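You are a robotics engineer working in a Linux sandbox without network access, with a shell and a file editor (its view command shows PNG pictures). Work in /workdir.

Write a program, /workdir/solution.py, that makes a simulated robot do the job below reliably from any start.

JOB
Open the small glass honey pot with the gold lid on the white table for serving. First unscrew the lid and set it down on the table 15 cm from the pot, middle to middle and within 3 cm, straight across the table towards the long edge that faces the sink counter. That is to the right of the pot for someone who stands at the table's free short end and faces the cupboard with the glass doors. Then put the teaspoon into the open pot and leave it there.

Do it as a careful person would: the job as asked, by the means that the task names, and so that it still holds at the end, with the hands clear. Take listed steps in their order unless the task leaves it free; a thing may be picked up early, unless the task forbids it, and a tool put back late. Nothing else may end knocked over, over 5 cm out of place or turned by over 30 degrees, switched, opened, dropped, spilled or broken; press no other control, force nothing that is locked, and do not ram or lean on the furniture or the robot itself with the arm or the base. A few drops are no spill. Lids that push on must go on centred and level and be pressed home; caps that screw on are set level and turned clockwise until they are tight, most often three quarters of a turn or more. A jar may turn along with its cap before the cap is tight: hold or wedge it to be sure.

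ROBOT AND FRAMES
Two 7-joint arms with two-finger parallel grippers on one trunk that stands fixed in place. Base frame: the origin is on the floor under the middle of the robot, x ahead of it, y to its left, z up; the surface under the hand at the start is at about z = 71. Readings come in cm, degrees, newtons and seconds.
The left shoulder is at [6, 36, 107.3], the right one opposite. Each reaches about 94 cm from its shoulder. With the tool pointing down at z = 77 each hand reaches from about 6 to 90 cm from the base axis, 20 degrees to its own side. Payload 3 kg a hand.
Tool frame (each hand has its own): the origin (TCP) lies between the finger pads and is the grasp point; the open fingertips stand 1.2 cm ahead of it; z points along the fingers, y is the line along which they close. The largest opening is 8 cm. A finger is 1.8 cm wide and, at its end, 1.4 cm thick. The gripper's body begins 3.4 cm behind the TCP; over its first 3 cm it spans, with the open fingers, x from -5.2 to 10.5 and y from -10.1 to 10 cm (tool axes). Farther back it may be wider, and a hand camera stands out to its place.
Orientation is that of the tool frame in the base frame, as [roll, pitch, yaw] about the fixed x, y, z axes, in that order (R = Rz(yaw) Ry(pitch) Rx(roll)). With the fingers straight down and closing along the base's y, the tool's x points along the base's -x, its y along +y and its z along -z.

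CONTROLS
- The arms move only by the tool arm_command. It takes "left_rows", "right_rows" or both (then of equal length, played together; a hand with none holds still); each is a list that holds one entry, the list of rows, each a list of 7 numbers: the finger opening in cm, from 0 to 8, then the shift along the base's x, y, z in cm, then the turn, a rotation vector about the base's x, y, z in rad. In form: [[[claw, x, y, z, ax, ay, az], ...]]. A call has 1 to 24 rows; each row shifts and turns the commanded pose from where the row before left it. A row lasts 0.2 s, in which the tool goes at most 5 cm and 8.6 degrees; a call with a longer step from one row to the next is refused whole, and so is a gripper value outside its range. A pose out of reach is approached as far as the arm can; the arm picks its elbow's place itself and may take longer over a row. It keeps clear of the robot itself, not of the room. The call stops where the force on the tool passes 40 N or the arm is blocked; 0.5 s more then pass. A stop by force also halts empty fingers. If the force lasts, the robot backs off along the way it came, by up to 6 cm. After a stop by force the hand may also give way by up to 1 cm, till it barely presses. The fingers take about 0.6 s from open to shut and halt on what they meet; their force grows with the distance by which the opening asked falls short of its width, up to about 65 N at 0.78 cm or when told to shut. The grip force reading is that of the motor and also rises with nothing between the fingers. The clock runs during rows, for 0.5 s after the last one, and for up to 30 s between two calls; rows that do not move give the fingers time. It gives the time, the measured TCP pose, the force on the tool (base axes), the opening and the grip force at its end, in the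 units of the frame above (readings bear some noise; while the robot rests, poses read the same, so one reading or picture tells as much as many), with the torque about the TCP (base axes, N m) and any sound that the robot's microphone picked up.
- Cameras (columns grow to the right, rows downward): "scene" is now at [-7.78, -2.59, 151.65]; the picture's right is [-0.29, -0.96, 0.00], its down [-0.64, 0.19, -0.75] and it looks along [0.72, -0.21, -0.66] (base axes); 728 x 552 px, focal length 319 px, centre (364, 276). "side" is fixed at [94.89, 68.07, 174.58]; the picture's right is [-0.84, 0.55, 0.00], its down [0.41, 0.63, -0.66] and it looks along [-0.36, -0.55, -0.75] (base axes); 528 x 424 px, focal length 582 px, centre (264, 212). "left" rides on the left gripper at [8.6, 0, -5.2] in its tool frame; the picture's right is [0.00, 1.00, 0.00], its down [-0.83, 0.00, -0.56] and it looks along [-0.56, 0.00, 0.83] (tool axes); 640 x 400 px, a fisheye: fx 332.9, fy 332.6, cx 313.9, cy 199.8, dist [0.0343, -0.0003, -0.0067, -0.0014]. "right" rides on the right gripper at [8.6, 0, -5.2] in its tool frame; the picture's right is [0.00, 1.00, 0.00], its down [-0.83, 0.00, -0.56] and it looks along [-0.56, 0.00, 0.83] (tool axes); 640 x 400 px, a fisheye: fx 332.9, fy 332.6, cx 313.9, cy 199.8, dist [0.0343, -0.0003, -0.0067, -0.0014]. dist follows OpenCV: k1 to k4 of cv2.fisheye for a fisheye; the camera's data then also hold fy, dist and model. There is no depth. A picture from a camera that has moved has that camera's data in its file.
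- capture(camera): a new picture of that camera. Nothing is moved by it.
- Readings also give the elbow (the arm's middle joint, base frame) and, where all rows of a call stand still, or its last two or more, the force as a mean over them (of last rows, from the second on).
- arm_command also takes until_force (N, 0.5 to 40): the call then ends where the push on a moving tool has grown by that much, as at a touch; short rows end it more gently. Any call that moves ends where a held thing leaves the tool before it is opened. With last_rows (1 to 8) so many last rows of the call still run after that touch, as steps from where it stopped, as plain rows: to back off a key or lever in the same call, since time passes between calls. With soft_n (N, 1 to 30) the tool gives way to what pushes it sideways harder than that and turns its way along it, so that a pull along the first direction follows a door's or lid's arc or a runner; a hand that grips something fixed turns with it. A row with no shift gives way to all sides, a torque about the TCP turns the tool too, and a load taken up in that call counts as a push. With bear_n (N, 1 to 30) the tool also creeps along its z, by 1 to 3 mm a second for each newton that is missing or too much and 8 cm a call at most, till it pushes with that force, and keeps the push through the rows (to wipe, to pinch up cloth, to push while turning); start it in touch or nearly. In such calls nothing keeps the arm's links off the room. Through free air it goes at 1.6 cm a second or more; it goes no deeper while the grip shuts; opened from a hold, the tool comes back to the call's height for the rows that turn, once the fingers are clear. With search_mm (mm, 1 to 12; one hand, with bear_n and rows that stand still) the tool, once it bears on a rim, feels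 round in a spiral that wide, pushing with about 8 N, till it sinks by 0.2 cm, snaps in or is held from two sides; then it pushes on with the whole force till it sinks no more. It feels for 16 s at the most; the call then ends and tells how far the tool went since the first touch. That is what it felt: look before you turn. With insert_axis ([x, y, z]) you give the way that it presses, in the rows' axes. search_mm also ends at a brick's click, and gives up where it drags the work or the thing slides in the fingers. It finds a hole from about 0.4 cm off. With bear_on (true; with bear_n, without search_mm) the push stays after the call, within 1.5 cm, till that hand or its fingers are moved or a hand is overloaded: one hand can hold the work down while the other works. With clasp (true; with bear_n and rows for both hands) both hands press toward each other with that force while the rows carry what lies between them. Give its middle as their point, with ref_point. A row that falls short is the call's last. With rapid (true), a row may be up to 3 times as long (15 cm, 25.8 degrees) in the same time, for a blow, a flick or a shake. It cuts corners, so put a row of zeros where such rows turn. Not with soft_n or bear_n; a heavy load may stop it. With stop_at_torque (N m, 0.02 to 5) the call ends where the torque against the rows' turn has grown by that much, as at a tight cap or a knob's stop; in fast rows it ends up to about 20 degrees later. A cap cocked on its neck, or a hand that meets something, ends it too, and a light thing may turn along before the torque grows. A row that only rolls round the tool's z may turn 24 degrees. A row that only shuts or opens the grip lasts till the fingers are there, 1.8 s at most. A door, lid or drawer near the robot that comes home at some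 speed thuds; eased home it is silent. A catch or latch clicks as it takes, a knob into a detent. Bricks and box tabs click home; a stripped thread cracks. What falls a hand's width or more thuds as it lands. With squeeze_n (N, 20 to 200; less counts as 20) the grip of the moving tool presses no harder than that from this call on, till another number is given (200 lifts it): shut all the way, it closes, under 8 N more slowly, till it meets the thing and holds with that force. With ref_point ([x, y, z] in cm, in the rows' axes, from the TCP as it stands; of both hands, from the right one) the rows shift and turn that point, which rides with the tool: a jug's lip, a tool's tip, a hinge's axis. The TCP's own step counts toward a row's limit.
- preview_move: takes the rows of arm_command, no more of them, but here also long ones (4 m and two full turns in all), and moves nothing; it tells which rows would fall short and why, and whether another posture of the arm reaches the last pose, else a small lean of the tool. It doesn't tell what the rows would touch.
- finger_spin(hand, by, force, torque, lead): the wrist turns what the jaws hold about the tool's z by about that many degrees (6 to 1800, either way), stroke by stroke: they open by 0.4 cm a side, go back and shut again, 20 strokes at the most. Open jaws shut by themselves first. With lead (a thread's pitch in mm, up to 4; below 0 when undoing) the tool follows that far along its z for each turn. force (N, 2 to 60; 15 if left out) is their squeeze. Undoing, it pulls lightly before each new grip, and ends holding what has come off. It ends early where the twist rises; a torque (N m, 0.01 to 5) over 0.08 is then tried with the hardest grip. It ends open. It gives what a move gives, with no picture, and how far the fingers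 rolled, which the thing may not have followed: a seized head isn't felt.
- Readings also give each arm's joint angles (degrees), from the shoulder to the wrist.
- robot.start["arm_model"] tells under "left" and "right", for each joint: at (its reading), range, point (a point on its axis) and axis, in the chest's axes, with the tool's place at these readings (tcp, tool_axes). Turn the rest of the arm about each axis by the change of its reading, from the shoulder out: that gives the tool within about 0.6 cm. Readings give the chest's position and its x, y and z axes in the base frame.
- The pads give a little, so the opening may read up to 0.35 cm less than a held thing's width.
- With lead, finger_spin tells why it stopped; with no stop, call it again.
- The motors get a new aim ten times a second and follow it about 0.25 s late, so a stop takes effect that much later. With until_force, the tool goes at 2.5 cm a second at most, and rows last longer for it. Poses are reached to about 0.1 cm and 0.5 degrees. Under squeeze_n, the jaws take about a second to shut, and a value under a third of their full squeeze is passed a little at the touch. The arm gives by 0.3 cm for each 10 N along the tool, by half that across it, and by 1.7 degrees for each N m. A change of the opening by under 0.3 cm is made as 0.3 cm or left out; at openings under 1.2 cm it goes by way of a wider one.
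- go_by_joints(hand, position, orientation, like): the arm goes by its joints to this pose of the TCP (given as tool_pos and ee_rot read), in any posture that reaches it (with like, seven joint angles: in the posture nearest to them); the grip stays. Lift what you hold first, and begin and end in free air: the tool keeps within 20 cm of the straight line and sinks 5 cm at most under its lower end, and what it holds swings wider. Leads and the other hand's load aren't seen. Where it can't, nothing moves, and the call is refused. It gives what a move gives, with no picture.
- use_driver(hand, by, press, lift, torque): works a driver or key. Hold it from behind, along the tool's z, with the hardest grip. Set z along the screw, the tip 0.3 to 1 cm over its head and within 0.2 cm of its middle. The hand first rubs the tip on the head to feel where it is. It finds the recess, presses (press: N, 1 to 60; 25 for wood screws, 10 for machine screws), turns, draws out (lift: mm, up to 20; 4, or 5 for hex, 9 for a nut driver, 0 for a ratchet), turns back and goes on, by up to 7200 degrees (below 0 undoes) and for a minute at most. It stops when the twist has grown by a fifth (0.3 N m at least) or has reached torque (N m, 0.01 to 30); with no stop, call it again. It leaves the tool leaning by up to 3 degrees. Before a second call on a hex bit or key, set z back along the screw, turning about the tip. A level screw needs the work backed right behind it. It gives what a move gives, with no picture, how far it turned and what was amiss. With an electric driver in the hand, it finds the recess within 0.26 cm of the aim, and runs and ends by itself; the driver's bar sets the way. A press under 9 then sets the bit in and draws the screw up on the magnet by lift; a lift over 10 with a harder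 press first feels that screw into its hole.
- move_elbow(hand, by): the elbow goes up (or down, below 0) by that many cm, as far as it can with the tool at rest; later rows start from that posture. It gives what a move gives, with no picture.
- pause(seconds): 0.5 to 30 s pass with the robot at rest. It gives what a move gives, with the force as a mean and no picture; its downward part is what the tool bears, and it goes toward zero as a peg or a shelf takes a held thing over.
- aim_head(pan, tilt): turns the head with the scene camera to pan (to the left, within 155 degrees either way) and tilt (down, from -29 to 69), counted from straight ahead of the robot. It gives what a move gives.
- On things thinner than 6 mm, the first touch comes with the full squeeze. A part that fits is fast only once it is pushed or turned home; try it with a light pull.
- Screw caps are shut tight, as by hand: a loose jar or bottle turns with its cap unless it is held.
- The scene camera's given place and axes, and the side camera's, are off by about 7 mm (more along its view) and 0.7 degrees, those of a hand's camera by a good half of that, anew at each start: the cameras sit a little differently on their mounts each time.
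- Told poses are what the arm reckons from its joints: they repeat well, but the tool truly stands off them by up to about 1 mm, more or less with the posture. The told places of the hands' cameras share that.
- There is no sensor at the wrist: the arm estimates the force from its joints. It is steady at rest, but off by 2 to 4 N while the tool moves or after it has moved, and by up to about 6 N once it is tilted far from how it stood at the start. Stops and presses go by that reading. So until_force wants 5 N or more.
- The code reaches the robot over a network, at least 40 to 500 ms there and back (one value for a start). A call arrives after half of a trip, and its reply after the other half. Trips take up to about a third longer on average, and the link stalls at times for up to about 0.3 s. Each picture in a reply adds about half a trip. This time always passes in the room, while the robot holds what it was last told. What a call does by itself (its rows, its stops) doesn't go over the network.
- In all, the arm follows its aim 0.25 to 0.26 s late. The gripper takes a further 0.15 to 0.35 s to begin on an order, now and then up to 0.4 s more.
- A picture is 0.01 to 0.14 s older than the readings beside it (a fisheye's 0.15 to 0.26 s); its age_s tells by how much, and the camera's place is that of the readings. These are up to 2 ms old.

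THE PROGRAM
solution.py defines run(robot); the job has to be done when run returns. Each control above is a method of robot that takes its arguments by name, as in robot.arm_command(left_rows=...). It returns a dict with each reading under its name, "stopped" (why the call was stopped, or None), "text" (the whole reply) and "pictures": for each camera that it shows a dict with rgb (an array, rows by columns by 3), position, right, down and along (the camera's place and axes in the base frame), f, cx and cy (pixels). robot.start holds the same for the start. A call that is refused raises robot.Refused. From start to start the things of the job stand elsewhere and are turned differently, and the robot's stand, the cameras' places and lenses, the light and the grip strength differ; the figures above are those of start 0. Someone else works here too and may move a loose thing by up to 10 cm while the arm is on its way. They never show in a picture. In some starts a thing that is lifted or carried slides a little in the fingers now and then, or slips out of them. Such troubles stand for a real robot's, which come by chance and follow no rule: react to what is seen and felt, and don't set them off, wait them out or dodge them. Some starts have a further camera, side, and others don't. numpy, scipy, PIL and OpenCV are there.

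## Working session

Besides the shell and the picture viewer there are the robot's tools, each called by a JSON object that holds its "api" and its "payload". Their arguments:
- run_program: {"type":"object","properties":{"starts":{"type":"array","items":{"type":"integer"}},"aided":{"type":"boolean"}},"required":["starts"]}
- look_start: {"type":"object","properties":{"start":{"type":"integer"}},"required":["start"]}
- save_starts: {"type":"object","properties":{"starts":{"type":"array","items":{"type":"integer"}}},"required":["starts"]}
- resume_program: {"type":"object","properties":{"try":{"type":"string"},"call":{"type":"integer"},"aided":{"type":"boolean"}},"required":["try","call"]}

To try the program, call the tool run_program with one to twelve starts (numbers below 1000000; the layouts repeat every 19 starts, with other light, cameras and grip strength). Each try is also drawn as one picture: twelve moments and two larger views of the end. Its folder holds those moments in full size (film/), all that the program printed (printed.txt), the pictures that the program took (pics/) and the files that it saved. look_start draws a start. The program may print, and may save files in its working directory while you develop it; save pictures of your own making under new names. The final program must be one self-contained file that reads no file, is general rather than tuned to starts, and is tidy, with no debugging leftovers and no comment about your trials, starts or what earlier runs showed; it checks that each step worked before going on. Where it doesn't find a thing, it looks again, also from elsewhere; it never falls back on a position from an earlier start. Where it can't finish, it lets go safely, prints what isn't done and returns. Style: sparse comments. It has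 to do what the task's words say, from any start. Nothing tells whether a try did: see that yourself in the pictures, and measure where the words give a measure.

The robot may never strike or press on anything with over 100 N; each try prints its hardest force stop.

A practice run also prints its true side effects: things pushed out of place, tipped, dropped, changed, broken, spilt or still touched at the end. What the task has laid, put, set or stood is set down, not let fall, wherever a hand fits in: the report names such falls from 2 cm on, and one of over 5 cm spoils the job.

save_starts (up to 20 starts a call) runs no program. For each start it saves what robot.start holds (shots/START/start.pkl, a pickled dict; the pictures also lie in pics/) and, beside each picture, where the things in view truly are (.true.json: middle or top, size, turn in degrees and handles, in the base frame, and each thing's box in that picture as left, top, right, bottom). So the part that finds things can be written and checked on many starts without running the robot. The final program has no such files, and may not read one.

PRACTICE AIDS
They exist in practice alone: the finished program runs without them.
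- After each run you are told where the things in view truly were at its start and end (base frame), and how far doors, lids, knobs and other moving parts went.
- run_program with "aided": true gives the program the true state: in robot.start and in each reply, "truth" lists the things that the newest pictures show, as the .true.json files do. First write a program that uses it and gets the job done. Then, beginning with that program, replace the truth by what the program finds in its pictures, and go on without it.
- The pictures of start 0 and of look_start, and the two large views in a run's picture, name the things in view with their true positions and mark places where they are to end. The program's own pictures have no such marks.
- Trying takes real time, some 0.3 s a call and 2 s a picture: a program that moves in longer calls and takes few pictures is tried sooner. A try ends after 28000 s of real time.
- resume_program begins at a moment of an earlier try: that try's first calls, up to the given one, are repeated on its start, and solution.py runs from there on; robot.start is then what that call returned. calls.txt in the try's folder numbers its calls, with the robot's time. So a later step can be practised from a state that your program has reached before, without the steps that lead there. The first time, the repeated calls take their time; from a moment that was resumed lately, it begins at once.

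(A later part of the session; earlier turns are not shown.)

{"api": "run_program", "payload": {"starts": [1001,1002,1003,1004,1005,1006,1007,1008,1009,1010,1011,1012]}}

```text
start 1001: the program ran to its end; ended at 408 s after 236 calls; force stops 0; side effects: none; picture: runs/018_start1001/film.png
truly, at the start (base frame, cm): honey jar middle [75.0, 7.6, 75.8], turned -135.0 degrees; lid middle [75.0, 7.6, 80.2], turned -135.0 degrees; teaspoon middle [85.7, 26.0, 71.7], turned -108.0 degrees; honey jar top [75.0, 7.6, 71.4], turned -135.0 degrees; plastic cup middle [81.5, -30.5, 76.0], turned -135.0 degrees
truly, at the end (base frame, cm): honey jar middle [74.9, 7.6, 75.8], turned -135.0 degrees; lid middle [64.0, -3.2, 71.7], turned -136.0 degrees; work table top [122.7, -42.8, 71.0], turned -135.0 degrees; teaspoon middle [75.1, 6.0, 78.2], turned 91.0 degrees; honey jar top [74.9, 7.6, 71.4], turned -135.0 degrees
Looking again: the teaspoon is not where it lay
Looking again: stopped in row 4 (left hand): the held thing left the tool; the commanded pose is now the measured one
Done.

start 1002: the program ran to its end; ended at 359 s after 187 calls; force stops 0; side effects: none; picture: runs/018_start1002/film.png
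truly, at the start (base frame, cm): honey jar middle [72.1, -3.7, 75.8], turned -135.0 degrees; lid middle [72.1, -3.7, 80.2], turned -135.0 degrees; teaspoon middle [82.7, 1.6, 71.7], turned 125.0 degrees; honey jar top [72.1, -3.7, 71.4], turned -135.0 degrees
truly, at the end (base frame, cm): honey jar middle [72.0, -3.7, 75.8], turned -135.0 degrees; lid middle [61.6, -14.2, 71.7], turned 107.0 degrees; work table top [122.7, -42.8, 71.0], turned -135.0 degrees; teaspoon middle [72.2, -5.2, 78.2], turned 97.0 degrees; honey jar top [72.0, -3.7, 71.4], turned -135.0 degrees
Looking again: the teaspoon is not where it lay
Done.

start 1003: the program ran to its end; ended at 225 s after 122 calls; force stops 0; side effects: none; picture: runs/018_start1003/film.png
truly, at the start (base frame, cm): honey jar middle [70.6, -0.2, 75.8], turned -135.0 degrees; lid middle [70.6, -0.2, 80.2], turned -135.0 degrees; teaspoon middle [92.4, -17.3, 71.7], turned 19.0 degrees; honey jar top [70.6, -0.2, 71.4], turned -135.0 degrees
truly, at the end (base frame, cm): honey jar middle [70.5, -0.3, 75.8], turned -135.0 degrees; lid middle [59.9, -11.0, 71.7], turned 162.0 degrees; work table top [126.2, -46.3, 71.0], turned -135.0 degrees; teaspoon middle [70.8, 1.3, 78.2], turned -87.0 degrees; honey jar top [70.5, -0.3, 71.4], turned -135.0 degrees
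Done.

start 1004: the program ran to its end; ended at 272 s after 159 calls; force stops 0; side effects: none; picture: runs/018_start1004/film.png
truly, at the start (base frame, cm): honey jar middle [90.4, 16.4, 75.8], turned -135.0 degrees; lid middle [90.4, 16.4, 80.2], turned -135.0 degrees; teaspoon middle [70.4, 11.4, 71.7], turned 76.0 degrees; honey jar top [90.4, 16.4, 71.4], turned -135.0 degrees; plastic cup middle [92.8, -27.7, 76.0], turned -95.0 degrees; plastic cup middle [87.1, -36.2, 76.0], turned -135.0 degrees
truly, at the end (base frame, cm): honey jar middle [90.2, 16.2, 75.8], turned -139.0 degrees; lid middle [79.7, 5.5, 71.7], turned 103.0 degrees; work table top [122.7, -42.8, 71.0], turned -135.0 degrees; teaspoon middle [91.1, 15.0, 78.2], turned 120.0 degrees; honey jar top [90.2, 16.2, 71.4], turned -139.0 degrees
Done.

start 1005: the program ran to its end; ended at 257 s after 163 calls; force stops 0; side effects: none; picture: runs/018_start1005/film.png
truly, at the start (base frame, cm): honey jar middle [64.9, 1.7, 75.8], turned -90.0 degrees; lid middle [64.9, 1.7, 80.2], turned -90.0 degrees; teaspoon middle [76.7, 4.1, 71.7], turned 77.0 degrees; honey jar top [64.9, 1.7, 71.4], turned -90.0 degrees
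truly, at the end (base frame, cm): honey jar middle [64.9, 1.7, 75.8], turned -90.0 degrees; lid middle [64.7, -13.1, 71.7], turned -151.0 degrees; work table top [122.0, -18.5, 71.0], turned -90.0 degrees; teaspoon middle [65.0, 0.3, 78.1], turned 75.0 degrees; honey jar top [64.9, 1.7, 71.4], turned -90.0 degrees
Done.

start 1006: the program ran to its end; ended at 230 s after 138 calls; force stops 0; side effects: none; picture: runs/018_start1006/film.png
truly, at the start (base frame, cm): honey jar middle [62.1, -1.4, 75.8], turned -90.0 degrees; lid middle [62.1, -1.4, 80.2], turned -90.0 degrees; work table top [127.0, -13.5, 71.0], turned -90.0 degrees; teaspoon middle [57.4, 12.7, 71.7], turned -12.0 degrees; honey jar top [62.1, -1.4, 71.4], turned -90.0 degrees; funnel middle [77.7, 7.0, 77.2], turned 0.0 degrees; plastic cup middle [88.7, -24.0, 76.0], turned -50.0 degrees; plastic cup middle [90.7, -34.0, 76.0], turned -90.0 degrees; plastic cup middle [91.7, -14.0, 76.0], turned -10.0 degrees
truly, at the end (base frame, cm): honey jar middle [62.1, -1.3, 75.8], turned -90.0 degrees; lid middle [62.4, -16.3, 71.7], turned 152.0 degrees; work table top [127.0, -13.5, 71.0], turned -90.0 degrees; teaspoon middle [60.7, -0.5, 78.3], turned -32.0 degrees; honey jar top [62.1, -1.3, 71.4], turned -90.0 degrees
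Done.

start 1007: the program ran to its end; ended at 626 s after 378 calls; force stops 1, the hardest at 40 N; side effects: none; picture: runs/018_start1007/film.png
truly, at the start (base frame, cm): honey jar middle [60.2, 8.1, 75.8], turned -135.0 degrees; lid middle [60.2, 8.1, 80.2], turned -135.0 degrees; work table top [119.2, -39.2, 71.0], turned -135.0 degrees; teaspoon middle [77.6, 2.8, 71.7], turned 83.0 degrees; honey jar top [60.2, 8.1, 71.4], turned -135.0 degrees; plastic cup middle [82.0, -31.0, 76.0], turned -135.0 degrees; plastic cup middle [87.6, -22.5, 76.0], turned -95.0 degrees
truly, at the end (base frame, cm): honey jar middle [60.1, 8.3, 75.8], turned -135.0 degrees; lid middle [49.6, -2.5, 71.7], turned 163.0 degrees; work table top [119.2, -39.2, 71.0], turned -135.0 degrees; teaspoon middle [61.2, 7.1, 78.3], turned 127.0 degrees; honey jar top [60.1, 8.3, 71.4], turned -135.0 degrees
Looking again: the teaspoon is not where it lay
Looking again: the teaspoon is not in the jaws as it should be
Looking again: the right hand has lost its hold
Looking again: something lies under the fingers
Looking again: something lies under the fingers
Looking again: something lies under the fingers
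Looking again: stopped in row 2 (right hand): the held thing left the tool; the commanded pose is now the measured one
Looking again: stopped in row 2 (right hand): the held thing left the tool; the commanded pose is now the measured one
Done.

start 1008: the program ran to its end; ended at 372 s after 185 calls; force stops 0; side effects: none; picture: runs/018_start1008/film.png
truly, at the start (base frame, cm): honey jar middle [69.0, 0.4, 75.8], turned -135.0 degrees; lid middle [69.0, 0.4, 80.2], turned -135.0 degrees; work table top [126.2, -46.3, 71.0], turned -135.0 degrees; teaspoon middle [83.4, 13.3, 71.7], turned 81.0 degrees; honey jar top [69.0, 0.4, 71.4], turned -135.0 degrees
truly, at the end (base frame, cm): honey jar middle [68.9, 0.3, 75.8], turned -135.0 degrees; lid middle [58.5, -10.0, 71.7], turned 106.0 degrees; work table top [126.2, -46.3, 71.0], turned -135.0 degrees; teaspoon middle [67.8, -0.5, 78.1], turned 51.0 degrees; honey jar top [68.9, 0.3, 71.4], turned -135.0 degrees
Looking again: the teaspoon is not where it lay
Done.

start 1009: the program ran to its end; ended at 316 s after 185 calls; force stops 0; side effects: none; picture: runs/018_start1009/film.png
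truly, at the start (base frame, cm): honey jar middle [52.8, 4.0, 75.8], turned -135.0 degrees; lid middle [52.8, 4.0, 80.2], turned -135.0 degrees; work table top [119.1, -46.3, 71.0], turned -135.0 degrees; teaspoon middle [82.0, -3.7, 71.7], turned -124.0 degrees; honey jar top [52.8, 4.0, 71.4], turned -135.0 degrees; plastic cup middle [80.6, -36.8, 76.0], turned -135.0 degrees; plastic cup middle [86.3, -28.3, 76.0], turned -95.0 degrees
truly, at the end (base frame, cm): honey jar middle [52.6, 3.9, 75.8], turned -134.0 degrees; lid middle [42.0, -7.1, 71.7], turned 166.0 degrees; work table top [119.1, -46.3, 71.0], turned -135.0 degrees; teaspoon middle [51.0, 4.1, 78.3], turned 1.0 degrees; honey jar top [52.6, 3.9, 71.4], turned -134.0 degrees
Done.

start 1010: the program ran to its end; ended at 279 s after 155 calls; force stops 0; side effects: none; picture: runs/018_start1010/film.png
truly, at the start (base frame, cm): honey jar middle [81.2, 11.8, 75.8], turned -135.0 degrees; lid middle [81.2, 11.8, 80.2], turned -135.0 degrees; teaspoon middle [91.0, 26.8, 71.7], turned -47.0 degrees; honey jar top [81.2, 11.8, 71.4], turned -135.0 degrees; plastic cup middle [80.8, -29.8, 76.0], turned -135.0 degrees; plastic cup middle [86.4, -21.3, 76.0], turned -95.0 degrees; plastic cup middle [95.6, -16.4, 76.0], turned -55.0 degrees
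truly, at the end (base frame, cm): honey jar middle [80.8, 12.1, 75.8], turned -134.0 degrees; lid middle [70.2, 1.4, 71.7], turned 164.0 degrees; work table top [122.7, -42.8, 71.0], turned -135.0 degrees; teaspoon middle [81.8, 13.4, 78.3], turned -125.0 degrees; honey jar top [80.8, 12.1, 71.4], turned -134.0 degrees
Done.

start 1011: the program ran to its end; ended at 271 s after 163 calls; force stops 0; side effects: none; picture: runs/018_start1011/film.png
truly, at the start (base frame, cm): honey jar middle [70.6, -9.4, 75.8], turned -135.0 degrees; lid middle [70.6, -9.4, 80.2], turned -135.0 degrees; teaspoon middle [69.1, 10.1, 71.7], turned 106.0 degrees; honey jar top [70.6, -9.4, 71.4], turned -135.0 degrees; plastic cup middle [82.5, -38.6, 76.0], turned -135.0 degrees
truly, at the end (base frame, cm): honey jar middle [70.6, -9.4, 75.8], turned -135.0 degrees; lid middle [59.9, -20.2, 71.7], turned 164.0 degrees; work table top [119.2, -46.3, 71.0], turned -135.0 degrees; teaspoon middle [70.8, -7.9, 78.2], turned -85.0 degrees; honey jar top [70.6, -9.4, 71.4], turned -135.0 degrees
Done.

start 1012: the program ran to its end; ended at 279 s after 136 calls; force stops 0; side effects: none; picture: runs/018_start1012/film.png
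truly, at the start (base frame, cm): honey jar middle [85.8, 0.1, 75.8], turned -135.0 degrees; lid middle [85.8, 0.1, 80.2], turned -135.0 degrees; work table top [119.1, -39.2, 71.0], turned -135.0 degrees; teaspoon middle [56.3, 9.2, 71.7], turned 48.0 degrees; honey jar top [85.8, 0.1, 71.4], turned -135.0 degrees
truly, at the end (base frame, cm): honey jar middle [85.7, -0.1, 75.8], turned -135.0 degrees; lid middle [75.3, -10.6, 71.7], turned 136.0 degrees; work table top [119.1, -39.2, 71.0], turned -135.0 degrees; teaspoon middle [86.2, -1.7, 78.3], turned 103.0 degrees; honey jar top [85.7, -0.1, 71.4], turned -135.0 degrees
Done.
```

```bash
cd /workdir; ls; ls src; wc -l solution.py; ls runs | tail -20; cat src/build.sh
```

```text
__pycache__
dev
pics
runs
shots
solution.py
src
src_bak_1516
start0
tools_truth.py
view
a_base.py
b_cam.py
build.sh
c2_table.py
c3_spoon.py
c_see.py
d0_grasp.py
d1_pot.py
d_plan.py
e_bot.py
ed.py
f_job.py
lg.sh
t1.py
t10.py
t11.py
t12.py
t13.py
t14.py
t15.py
t16.py
t17.py
t18.py
t19.py
t2.py
t20.py
t21.py
t22.py
t2b.py
t3.py
t4.py
t5.py
t6.py
t7.py
t8.py
t9.py
tdata.py
tdbg.py
x_collect.py
x_dev.py
1294 solution.py
017_start30
017_start34
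017_start37
017_start38
017_start39
017_start40
017_start41
017_start42
018_start1001
018_start1002
018_start1003
018_start1004
018_start1005
018_start1006
018_start1007
018_start1008
018_start1009
018_start1010
018_start1011
018_start1012
#!/bin/bash
cd /workdir/src
cat a_base.py b_cam.py c_see.py c2_table.py c3_spoon.py d0_grasp.py $(ls d1_pot.py 2>/dev/null) d_plan.py e_bot.py f_job.py > ../solution.py
if [ "$1" = aided ]; then echo "OVERRIDE = True" >> ../solution.py; cat x_dev.py >> ../solution.py; fi
if [ "$1" = dev ]; then echo "OVERRIDE = False" >> ../solution.py; cat x_dev.py >> ../solution.py; fi
python -m py_compile ../solution.py
```

```bash
cd /workdir; sed -n 1,520p solution.py
```

```text
"""Opens the honey pot, sets its lid down beside it and stands the teaspoon in it."""
import math
from collections import namedtuple
from contextlib import suppress

import cv2
import numpy as np
from scipy import ndimage
from scipy.optimize import least_squares
from scipy.spatial.distance import cdist
from scipy.spatial.transform import Rotation as Rot

SIDES = ("left", "right")
OTHER = {"left": "right", "right": "left"}
UP = np.array([0.0, 0.0, 1.0])

TABLE = 71.0
POT_R, POT_H, POT_FLOOR, RIM_R = 3.5, 9.6, 0.4, 2.55
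LID_R, LID_H, LID_TOP, LID_AWAY = 2.87, 1.36, 9.9, 15.0


def unit(v):
    v = np.asarray(v, float)
    return v / np.linalg.norm(v, axis=-1, keepdims=True)


def heading(degrees):
    a = np.radians(degrees)
    return np.stack([np.cos(a), np.sin(a), 0 * a], -1)


def bearing(v):
    v = np.asarray(v, float)
    return np.degrees(np.arctan2(v[..., 1], v[..., 0]))


def wrap(degrees):
    return (degrees + 180) % 360 - 180


def gap(a, b):
    return np.linalg.norm(np.asarray(a, float)[..., :2] - np.asarray(b, float)[..., :2], axis=-1)


def pose(xy, z, azimuth, lean=0.0):
    """x, y, z of the TCP, the azimuth of the hand's camera side, and the lean of the
    fingers from straight down towards that side. The jaws close level."""
    xy = np.asarray(xy, float)
    return np.stack(np.broadcast_arrays(xy[..., 0], xy[..., 1], z, azimuth, lean), -1).astype(float)


def axes_of(poses):
    side, lean = heading(poses[..., 3]), np.radians(poses[..., 4:])
    return np.stack([side * np.cos(lean) + UP * np.sin(lean), heading(poses[..., 3] - 90), side * np.sin(lean) - UP * np.cos(lean)], -1)


def moved(poses, shift):
    shift = np.asarray(shift, float)
    return poses + np.concatenate([shift, 0 * shift[..., :2]], -1)


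def ridden(xy, before, after):
    """Where a point ends that rides along with something which goes from one x, y, yaw to another."""
    turn = after[2] - before[2]
    return after[:2] + (xy - before[:2]) @ heading(np.array([turn, turn + 90]))[:, :2]


def choices(*options):
    """Every combination of the options, one flat array each."""
    return [a.ravel() for a in np.meshgrid(*options, indexing="ij")]


REST = {"left": pose((40, 44), 106, 180), "right": pose((40, -44), 106, 180)}


class Arm:
    def __init__(self, start, side):
        model = start["arm_model"][side]
        axes = np.array(start["chest axes"], float).T
        origin = np.array(start["chest position"], float)
        self.q0 = np.radians(model["at"])
        self.low, self.high = np.radians(model["range"]).T
        self.point = np.array(model["point"], float) @ axes.T + origin
        self.axis = unit(np.array(model["axis"], float) @ axes.T)
        self.tcp = axes @ np.array(model["tcp"], float) + origin
        self.R0 = Rot.from_matrix(axes @ np.array(model["tool_axes"], float).T).as_matrix()
        self.K = np.array([np.cross(np.eye(3), a) for a in self.axis])
        self.shoulder = self.point[0]
        self.point[6] += self.axis[6] * ((self.point[5] - self.point[6]) @ self.axis[6])
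        self.rest = self.ik(REST[side][:3], axes_of(REST[side]), np.radians([[0, -20, 0, 140, 0, 55, 0]]), 30)[0][0]

    def fk(self, q):
        """For rows of joint angles: the TCP, the tool's axes, the joints' points and their axes."""
        d = np.atleast_2d(q) - self.q0
        R, t = np.tile(np.eye(3), (len(d), 1, 1)), np.zeros((len(d), 3))
        points, axes = np.empty((2, len(d), 7, 3))
        for j, K in enumerate(self.K):
            points[:, j], axes[:, j] = R @ self.point[j] + t, R @ self.axis[j]
            R = R @ (np.eye(3) + np.sin(d[:, j, None, None]) * K + (1 - np.cos(d[:, j, None, None])) * (K @ K))
            t = points[:, j] - R @ self.point[j]
        return R @ self.tcp + t, R @ self.R0, points, axes

    def ik(self, p, R, q, steps):
        """Damped least squares from the seeds q. The last joint is left unlimited."""
        low, high = self.low + 0.07, self.high - 0.07
        low[3], low[6], high[6] = math.radians(33), -99, 99
        for step in range(steps + 1):
            P, Q, points, axes = self.fk(q)
            error = np.concatenate([(p - P) / 30, Rot.from_matrix(R @ Q.transpose(0, 2, 1)).as_rotvec()], 1)
            if step == steps:
                return q, np.linalg.norm(error, axis=1) < 0.01, points
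            J = np.concatenate([np.cross(axes, P[:, None] - points) / 30, axes], 2)
            dq = (J @ np.linalg.solve(J.transpose(0, 2, 1) @ J + 0.003 * np.eye(6), error[..., None]))[..., 0]
            q = np.clip(q + dq * np.minimum(1, 0.5 / (np.abs(dq).max(1, keepdims=True) + 1e-9)), low, high)


def project(pic, pts):
    d = np.asarray(pts, float) - pic["position"]
    x, y, z = d @ pic["right"], d @ pic["down"], d @ pic["along"]
    if pic.get("model") == "fisheye":
        r = np.maximum(np.hypot(x, y), 1e-9)
        t = np.minimum(np.arctan2(r, z), 1.45)
        k = pic["dist"]
        s = t * (1 + k[0] * t ** 2 + k[1] * t ** 4 + k[2] * t ** 6 + k[3] * t ** 8) / r
    else:
        s = 1 / np.maximum(z, 1e-3)
    return np.stack([pic["cx"] + pic["f"] * x * s, pic["cy"] + pic.get("fy", pic["f"]) * y * s], -1)


def rays(pic, px):
    px = np.asarray(px, float)
    x, y = (px[..., 0] - pic["cx"]) / pic["f"], (px[..., 1] - pic["cy"]) / pic.get("fy", pic["f"])
    z = np.ones_like(x)
    if pic.get("model") == "fisheye":
        r = np.maximum(np.hypot(x, y), 1e-9)
        t, k = r.copy(), pic["dist"]
        for _ in range(8):
            t = r / (1 + k[0] * t ** 2 + k[1] * t ** 4 + k[2] * t ** 6 + k[3] * t ** 8)
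        x, y, z = x * np.sin(t) / r, y * np.sin(t) / r, np.cos(t)
    d = x[..., None] * pic["right"] + y[..., None] * pic["down"] + z[..., None] * pic["along"]
    return d / np.linalg.norm(d, axis=-1, keepdims=True)


def on_level(pic, px, z):
    d = rays(pic, px)
    return pic["position"] + d * ((z - pic["position"][2]) / np.minimum(d[..., 2], -1e-3))[..., None]


def sample(pic, pts, image=None):
    """The picture's values at a grid of points in space, and where they are in view."""
    image = pic["rgb"] if image is None else image
    px = project(pic, pts).astype(np.float32)
    h, w = image.shape[:2]
    seen = (px[..., 0] > 1) & (px[..., 0] < w - 2) & (px[..., 1] > 1) & (px[..., 1] < h - 2)
    px = np.clip(px, -5, 5000)
    return cv2.remap(image.astype(np.float32), px[..., 0], px[..., 1], cv2.INTER_LINEAR, borderMode=cv2.BORDER_REPLICATE), seen


PAD_Y, PAD_Z = 4.97, 1.05


def blur(image, sigma):
    return cv2.GaussianBlur(image, (0, 0), sigma)


def disc(radius):
    return cv2.getStructuringElement(cv2.MORPH_ELLIPSE, (2 * int(radius) + 1,) * 2)


def peak(values, i):
    a, b, c = values[i - 1:i + 2]
    return i + float(np.clip(0.5 * (a - c) / min(a - 2 * b + c, -1e-9), -1, 1))


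def shifted(pic, origin, axes, error):
    """The picture with its camera moved by a mounting error given in the tool's axes."""
    turn = axes @ Rot.from_rotvec(error[3:]).as_matrix() @ axes.T
    moved = {k: turn @ np.asarray(pic[k], float) for k in ("right", "down", "along")}
    return {**pic, **moved, "position": pic["position"] + axes @ error[:3]}


def mount_error(shots):
    """How a hand's camera sits, from the outer tip corners of the open black pads.
    shots: (picture, TCP, tool axes), with different backgrounds."""
    cell = 0.025
    ys, zs = np.arange(-7.5, 7.5, cell), np.arange(3.6, -2.2, -cell)
    plane = np.stack(np.broadcast_arrays(0.9, ys[None], zs[:, None]), -1)
    views = [sample(pic, p + plane @ R.T)[0].max(2) / np.percentile(pic["rgb"], 90) for pic, p, R in shots]
    light = np.log(blur(np.mean(views, 0), 1.5) + 0.08)
    corners = []
    for sign in (-1, 1):
        img = light if sign > 0 else light[:, ::-1].copy()
        box = lambda w, h, dx, dy: np.roll(cv2.blur(img, (w, h)), (-dy, -dx), (0, 1))
        top = box(25, 5, -14, -4) - box(25, 5, -14, 4)
        edge = box(5, 45, 4, 25) - box(5, 45, -4, 25)
        score = np.minimum(top, edge) + 0.3 * (top + edge) - 0.3 * box(25, 45, -14, 25)
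        score[:, np.abs(ys - PAD_Y) > 1.3] = -9
        score[np.abs(zs - PAD_Z) > 1.7] = -9
        r, c = np.unravel_index(score.argmax(), score.shape)
        if min(top[r, c], edge[r, c]) < 0.2:
            return None
        flat = np.exp(img)
        down = -np.gradient(flat[r - 8:r + 9, c - 26:c - 4].mean(1))
        out = np.gradient(flat[r + 6:r + 45, c - 8:c + 9].mean(0))
        r, c = r - 8 + peak(down, 3 + down[3:-3].argmax()), c - 8 + peak(out, 3 + out[3:-3].argmax())
        y = ys[0] + c * cell
        corners.append([0.9, y if sign > 0 else -y - cell, zs[0] - r * cell])
    pic, p, R = shots[-1]
    seen = project(pic, p + np.array(corners) @ R.T)
    true = p + np.array([[0.9, -PAD_Y, PAD_Z], [0.9, PAD_Y, PAD_Z]]) @ R.T
    spread = np.array([0.25] * 3 + [0.005] * 3)
    fit = least_squares(lambda e: np.r_[(project(shifted(pic, p, R, e * spread), true) - seen).ravel() / 0.4, e], np.zeros(6))
    return fit.x * spread if fit.cost < 25 else None


def balanced(pic):
    """Colours as parts of the white table's."""
    rgb = blur(pic["rgb"].astype(np.float32), 0.7)
    flat = rgb[::4, ::4].reshape(-1, 3)
    light = flat.sum(1)
    bright = flat[(light >= np.percentile(light, 80)) & (light <= np.percentile(light, 97))]
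    return rgb / np.median(bright, 0)


def gold(pic):
    r, g, b = np.moveaxis(balanced(pic), 2, 0)
    return (g - b > 0.3 * (g + 0.1)) & (g > 0.58 * r) & (g < r)


def lid_outline(centre):
    t = np.linspace(0, 2 * np.pi, 72, endpoint=False)
    ring = np.stack([np.cos(t), np.sin(t), 0 * t], 1)
    return centre + np.concatenate([ring * LID_R - UP * LID_H / 2, ring * LID_R + UP * (LID_H / 2 - 0.1),
                                    ring * (LID_R - 0.12) + UP * LID_H / 2])


def lids(pic):
    """For each gold patch, a function that fits a level lid at a given height to it: its middle and the misfit in cm."""
    mask = cv2.morphologyEx(gold(pic).astype(np.uint8), cv2.MORPH_CLOSE, disc(2))
    found = []
    angles = np.linspace(0, 2 * np.pi, 32, endpoint=False)
    ways = np.stack([np.cos(angles), np.sin(angles)])
    for contour in cv2.findContours(mask, cv2.RETR_EXTERNAL, cv2.CHAIN_APPROX_NONE)[0]:
        px = contour[:, 0].astype(float)
        if cv2.contourArea(contour) < 60 or px.min() < 1 or (px.max(0) > np.array(mask.shape[::-1]) - 2).any():
            continue
        body = np.zeros_like(mask)
        cv2.drawContours(body, [contour], -1, 1, -1)
        size = math.sqrt(cv2.contourArea(cv2.convexHull(contour)))
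        if size > 40:
            body = cv2.morphologyEx(body, cv2.MORPH_OPEN, disc(2))
        px = np.argwhere(body > cv2.erode(body, disc(1)))[:, ::-1]
        if len(px) < 10:
            continue
        d = rays(pic, px)
        ahead = unit(d.mean(0))
        across = unit(np.cross(ahead, pic["down"]))
        basis = np.stack([across, np.cross(ahead, across)], 1)
        extent = lambda d, basis=basis, ahead=ahead: ((d @ basis / (d @ ahead)[:, None]) @ ways).max(0)
        seen = extent(d) + 1.25 / pic["f"]
        far = LID_R / (seen[:16] + seen[16:]).max() * 2

        def fit(z, seen=seen, extent=extent, far=far, ahead=ahead):
            res = least_squares(lambda v: (extent(lid_outline(np.append(v, z)) - pic["position"]) - seen) * far,
                                (pic["position"] + ahead * far)[:2], loss="soft_l1", f_scale=0.05)
            return np.append(res.x, z), float(np.abs(res.fun).mean())

        found.append(fit)
    return found


class Grid:
    """Square cells on a level plane, rows along x and columns along y."""

    def __init__(self, low, high, cell):
        self.low, self.cell = np.asarray(low, float)[:2], cell
        x, y = (np.arange(a, b, cell) for a, b in zip(self.low, high))
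        self.xy = np.stack(np.meshgrid(x, y, indexing="ij"), -1)

    def at(self, z):
        return np.concatenate([self.xy, np.full_like(self.xy[..., :1], z)], -1)

    def read(self, image, pts):
        i = ((np.asarray(pts)[..., :2] - self.low) / self.cell).astype(np.float32)
        return cv2.remap(image.astype(np.float32), i[..., 1], i[..., 0], cv2.INTER_LINEAR)


def top_view(pic, grid, z=TABLE):
    """Log colours on the grid, 0 for the bare table, and the cells that are in view."""
    view, seen = sample(pic, grid.at(z), balanced(pic))
    return np.log(view + 0.1) - math.log(1.1), seen


class Table:
    """The free short end and the two long edges, fitted to the steps in brightness around a point on it."""

    def __init__(self, pics, point):
        grid = Grid(point - 130, point + 130, 0.5)
        steps = np.zeros(grid.xy.shape, np.float32)
        for pic in pics:
            view, seen = top_view(pic, grid)
            light = blur(view.mean(2), 1.5)
            slope = np.stack(np.gradient(light), -1)
            valid = cv2.erode(seen.astype(np.uint8), disc(5)) * (cv2.dilate(light, disc(5)) > -0.4)
            steps += slope * (valid / np.sqrt((slope ** 2).sum(-1) + 0.03 ** 2))[..., None]
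        steps = blur(steps, 1.5)
        a, r = np.meshgrid(np.arange(-80, 70), np.arange(-95, 96), indexing="ij")

        def fit(angle):
            along, right = heading(angle)[:2], heading(angle - 90)[:2]
            turned = grid.read(steps, point[:2] + a[..., None] * along + r[..., None] * right)
            end, side = np.cumsum(turned @ along, 1)[:80], np.cumsum(turned @ right, 0)
            side = (side[70:150] - side[:80]) / 70
            best = (0.0,)
            for width in range(60, 96):
                i = np.arange(95 - width, 96)
                edges = (end[:, i + width] - end[:, i]) / width, side[:, i], -side[:, i + width]
                score = np.prod(np.maximum(edges, 0), 0) ** (1 / 3)
                j, k = np.unravel_index(score.argmax(), score.shape)
                best = max(best, (score[j, k], angle, a[j, 0], r[0, i[k]], width))
            return best

        coarse = max(fit(angle) for angle in range(-180, 180, 2))
        self.score, self.angle, end, left, self.width = max(fit(coarse[1] + d) for d in np.arange(-2, 2.1, 0.5))
        self.along, self.right = heading(self.angle), heading(self.angle - 90)
        self.corner = np.append(point[:2], 0) + end * self.along + left * self.right

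    def margin(self, pts):
        """How far points lie inside the table's edges."""
        d = np.asarray(pts)[..., :2] - self.corner[:2]
        across = d @ self.right[:2]
        return np.minimum(d @ self.along[:2], np.minimum(across, self.width - across))


def clutter(pics, table, grid, known):
    """Where other things stand: two cameras agree on the bare top and on shadows, and
    disagree where something hides it. known: upright cylinders (x, y, radius, top) to leave out."""
    on = table.margin(grid.xy) > 3
    views = []
    for pic in pics:
        view, seen = top_view(pic, grid)
        view = blur(view, 0.5 / grid.cell)
        bare = seen & on & (view.min(2) > -0.45)
        for sigma, limit in ((14, 0.2), (10, 0.1), (6, 0.06)):
            weight = bare.astype(np.float32)
            level = blur(view * weight[..., None], sigma / grid.cell) / (blur(weight, sigma / grid.cell)[..., None] + 1e-4)
            bare = seen & on & (np.abs(view - level).max(2) < limit)
        on = on & seen
        eye = pic["position"]
        for x, y, radius, top in known:
            for z in np.arange(top, TABLE - 1, -1):
                on &= gap(eye + (grid.at(TABLE) - eye) * (eye[2] - z) / (eye[2] - TABLE), (x, y)) > radius + 1.5
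        views.append(view - level)
    a, b = views
    differ = np.abs(a - b).max(2)
    shadow = (np.maximum(a, b).max(2) < -0.1) & (np.maximum(np.ptp(a, axis=2), np.ptp(b, axis=2)) < 0.15)
    odd = (differ > max(0.04, 4 * np.percentile(differ[on], 20))) | (np.minimum(a, b).max(2) > 0.07)
    odd = (odd & on & ~ndimage.binary_dilation(shadow, disc(1.5 / grid.cell))).astype(np.uint8)
    _, labels, stats, _ = cv2.connectedComponentsWithStats(cv2.morphologyEx(odd, cv2.MORPH_OPEN, disc(0.5 / grid.cell)))
    odd = (labels > 0) & (stats[labels, cv2.CC_STAT_AREA] * grid.cell ** 2 > 8)
    return cv2.morphologyEx(odd.astype(np.uint8), cv2.MORPH_CLOSE, disc(6 / grid.cell)) > 0


# The lying spoon from the handle's end to the bowl's tip: place along it, half width, height.
SPOON = np.array([[-7, 0, .12], [-6.85, .3, .12], [-6.4, .43, .13], [-5.6, .46, .17], [-4.8, .42, .24], [-4, .38, .32],
                  [-3, .34, .44], [-2, .31, .58], [-1, .28, .75], [0, .25, .92], [1, .23, 1.1], [1.85, .23, 1.23],
                  [2.4, .32, 1.27], [2.65, .64, 1.3], [2.95, .93, 1.3], [3.35, 1.17, 1.3], [3.85, 1.33, 1.3], [4.35, 1.39, 1.3],
                  [4.85, 1.35, 1.3], [5.35, 1.24, 1.3], [5.85, 1.07, 1.3], [6.3, .82, 1.3], [6.65, .52, 1.3], [6.85, .28, 1.3],
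                  [6.87, 0, 1.3]])
SPOON_RING = np.concatenate([SPOON, SPOON[-2::-1] * [1, -1, 1]])
SPOON_POINTS, SPOON_WAYS = (SPOON_RING[1:] + SPOON_RING[:-1]) / 2, unit(np.diff(SPOON_RING, axis=0))


class Edges:
    """How well lines in space fall on a picture's edges."""

    def __init__(self, pic, spread=0.0, grain=0.6):
        light = np.log(blur(balanced(pic), grain) + 0.15)
        gy, gx = np.gradient(light, axis=(0, 1))
        field = np.stack([gy * gy - gx * gx, -2 * gx * gy, gx * gx + gy * gy], -1).mean(2)
        floor = max(8 * np.percentile(field[..., 2], 35), (0.015 / grain) ** 2)
        self.pic, self.field = pic, field / (field[..., 2:] + floor)
        if spread:
            self.field = blur(self.field, spread)

    def mean_along(self, points, ways, share):
        """The mean over the points that are in view, which have to be this share of all."""
        px = project(self.pic, points)
        seen = ((px > 3) & (px < np.array(self.field.shape[1::-1]) - 4)).all(-1)
        return (self.along(points, ways) * seen).sum(-1) / np.maximum(seen.sum(-1), share * seen.shape[-1])

    def along(self, points, ways):
        """Near 1 where an edge runs the given way, near -1 where one crosses it, else 0."""
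        shape = points.shape[:-1]
        points, ways = (np.broadcast_to(v, points.shape).reshape(-1, shape[-1], 3) for v in (points, ways))
        px = project(self.pic, points)
        u, v = np.moveaxis(project(self.pic, points + 0.05 * ways) - px, -1, 0)
        px = np.clip(px, -9, 5000).astype(np.float32)
        field = np.concatenate([cv2.remap(self.field, part, None, cv2.INTER_LINEAR) for part in np.array_split(px, len(px) // 30000 + 1)])
        return ((field[..., 0] * (u * u - v * v) + field[..., 1] * 2 * u * v) / (u * u + v * v + 1e-12)).reshape(shape)


def spoon_axes(yaw):
    return np.stack([heading(yaw), heading(yaw + 90), heading(yaw) * 0 + UP], -2)


def spoon_fit(edges, spoons, every=1, whole=True):
    """Scores for rows of x, y, yaw. Handle and bowl both have to show, and the handle has to end."""
    axes = spoon_axes(spoons[..., 2])
    origin = np.concatenate([spoons[..., :2], np.full_like(spoons[..., 2:], TABLE)], -1)[..., None, :]
    if not whole:
        return edges.mean_along(origin + SPOON_POINTS @ axes, SPOON_WAYS @ axes, 0.35)
    beyond = np.array([[u, v, 0.1] for u in (-8.5, -10) for v in (-0.4, 0.4)])
    points = np.concatenate([SPOON_POINTS[::every], beyond])
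    ways = np.concatenate([SPOON_WAYS[::every], [[1, 0, 0]] * len(beyond)])
    score = edges.along(origin + points @ axes, ways @ axes)
    u = points[:, 0]
    handle = score[..., (u < 2) & (u > -8)].mean(-1) - 0.5 * np.maximum(score[..., u < -8].mean(-1), 0)
    bowl = score[..., u > 2].mean(-1)
    return (handle + bowl + np.minimum(handle, bowl)) / 3


def lattice(*spans):
    return np.stack(np.meshgrid(*[np.arange(-size, size + 1e-6, step) for size, step in spans], indexing="ij"), -1)


def spoon_near(pic, guess, reach, turn, whole=True):
    """The best place for the spoon near a guess, and its score."""
    scale = pic["f"] / np.linalg.norm(np.append(guess[:2], TABLE) - pic["position"])
    rough = guess + lattice((reach, 0.3), (reach, 0.3), (turn, 3.0)).reshape(-1, 3)
    rough = rough[np.argsort(-spoon_fit(Edges(pic, 0.15 * scale), rough, whole=whole))[:60]]
    fine = (rough[:, None] + lattice((0.1, 0.1), (0.1, 0.1), (1.0, 1.0)).reshape(-1, 3)).reshape(-1, 3)
    score = spoon_fit(Edges(pic), fine, whole=whole)
    return fine[score.argmax()], score.max()


def spoons_in(pics, table, around, reach):
    """Likely places of the spoon on the table, as (score, [x, y, yaw]), best first."""
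    grid = Grid(np.array(around[:2]) - reach, np.array(around[:2]) + reach, 0.3)
    edges = [Edges(pic, 1.0) for pic in pics]
    marks = []
    for e in edges:
        field, seen = sample(e.pic, grid.at(TABLE + 1.2), e.field)
        field = blur(field * seen[..., None], 1 / grid.cell)
        busy = field[..., 2] - np.hypot(field[..., 0], field[..., 1])
        marks.append(cv2.dilate(busy - blur(busy, 3 / grid.cell), disc(2)))
    marks = blur(np.mean(marks, 0), 2) * (table.margin(grid.xy) > -3)
    tops = np.argwhere((marks == cv2.dilate(marks, disc(2 / grid.cell))) & (marks > 0.03))
    found = []
    for top in tops[np.argsort(-marks[tuple(tops.T)])[:25]]:
        spoons = lattice((2.1, 0.35), (2.1, 0.35), (180, 4.0))
        spoons[..., :2] += grid.xy[tuple(top)] - 4.6 * heading(spoons[..., 2])[..., :2]
        scores = [spoon_fit(e, spoons, 2) for e in edges]
        slack = [(3, 3, 1) if "dist" in pic else (7, 7, 1) for pic in pics]
        total = np.mean([0.8 * ndimage.maximum_filter(s, size) + 0.2 * s for s, size in zip(scores, slack)], 0)
        found.append((total.max(), spoons.reshape(-1, 3)[total.argmax()]))
    return sorted(found, key=lambda f: -f[0])


HOLD_Z, HOLD_LEAN, HOLD_SHORT, STROKE = TABLE + 5.5, 86.0, 0.3, 60.0
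HANDLE, TAKE_LEAN = -4.1, 35.0


def tip_drop(lean):
    """How far the fingertips' lowest corner lies under the TCP."""
    return 1.2 * np.cos(np.radians(lean)) + 0.9 * np.abs(np.sin(np.radians(lean)))


def spoon_grasp(spoon, u, turn, lean):
    """The pose with the fingertips on the table, on both sides of the lying spoon at u along it."""
    azimuth = spoon[..., 2] + turn
    back = 1.2 * np.sin(np.radians(lean)) - 0.9 * np.cos(np.radians(lean)) * np.sign(lean)
    xy = spoon[..., :2] + (np.asarray(u)[..., None] * heading(spoon[..., 2]) - np.asarray(back)[..., None] * heading(azimuth))[..., :2]
    return pose(xy, TABLE + tip_drop(lean), azimuth, lean)


def spoon_opening(u, skew):
    return 2.6 + 2.2 * (u > 2) + 2.2 * np.tan(np.radians(np.abs(skew)))


def held_point(points, slide=0.0, droop=0.0):
    """Points of the spoon in the tool's axes when it is held by the handle, and has slid out and drooped so much."""
    points, angle = np.asarray(points, float), np.radians(TAKE_LEAN + np.asarray(droop))
    u, v, h = points[..., 0] - HANDLE + slide, points[..., 1], points[..., 2]
    return np.stack(np.broadcast_arrays(-0.9 + u * np.cos(angle) + h * np.sin(angle), -v, 1.2 + u * np.sin(angle) - h * np.cos(angle)), -1)


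# Radius and height of the rings that show on the open pot from above, and of its mouth from close by.
POT_RINGS = np.array([[2.55, 9.6], [2.7, 9.3], [2.6, 8.5], [3.48, 5.7]])
MOUTH_RINGS = np.array([[2.6, 9.45], [2.6, 8.9]])


def best_of(score, guess, coarse, fine):
    """The best point of a coarse lattice around a guess, refined on a fine one, and its score."""
    points = guess + coarse.reshape(-1, len(guess))
    points = points[np.argsort(-score(points, True))[:40]]
    points = (points[:, None] + fine.reshape(-1, len(guess))).reshape(-1, len(guess))
    scores = score(points, False)
    return points[scores.argmax()], scores.max()


def pot_near(pic, guess, reach, rings=POT_RINGS):
    """Where the open pot stands, and how well its rings show there."""
    around = np.tile(np.arange(0, 360, 10.0), len(rings))
    radius, height = np.repeat(rings, 36, 0).T
    outline = radius[:, None] * heading(around) + (TABLE + height[:, None]) * UP
    edges = Edges(pic, 1.0), Edges(pic, 2.0)

    def score(xy, rough):
        points = np.pad(xy, ((0, 0), (0, 1)))[:, None] + outline
        return edges[rough].mean_along(points, heading(around + 90), 0.6)

    return best_of(score, guess, lattice((reach, 0.25), (reach, 0.25)), lattice((0.1, 0.1), (0.1, 0.1)))


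def spoon_held(pic, p, R):
    """How far the spoon has slid out of the fingers and drooped, by its outline in that hand's picture."""
    front = np.flatnonzero(SPOON_POINTS[:, 0] > 0)
    outline = np.concatenate([SPOON_RING[front] + part * (SPOON_RING[front + 1] - SPOON_RING[front]) for part in (0.25, 0.75)])
    ways = np.tile(SPOON_WAYS[front], (2, 1))
```

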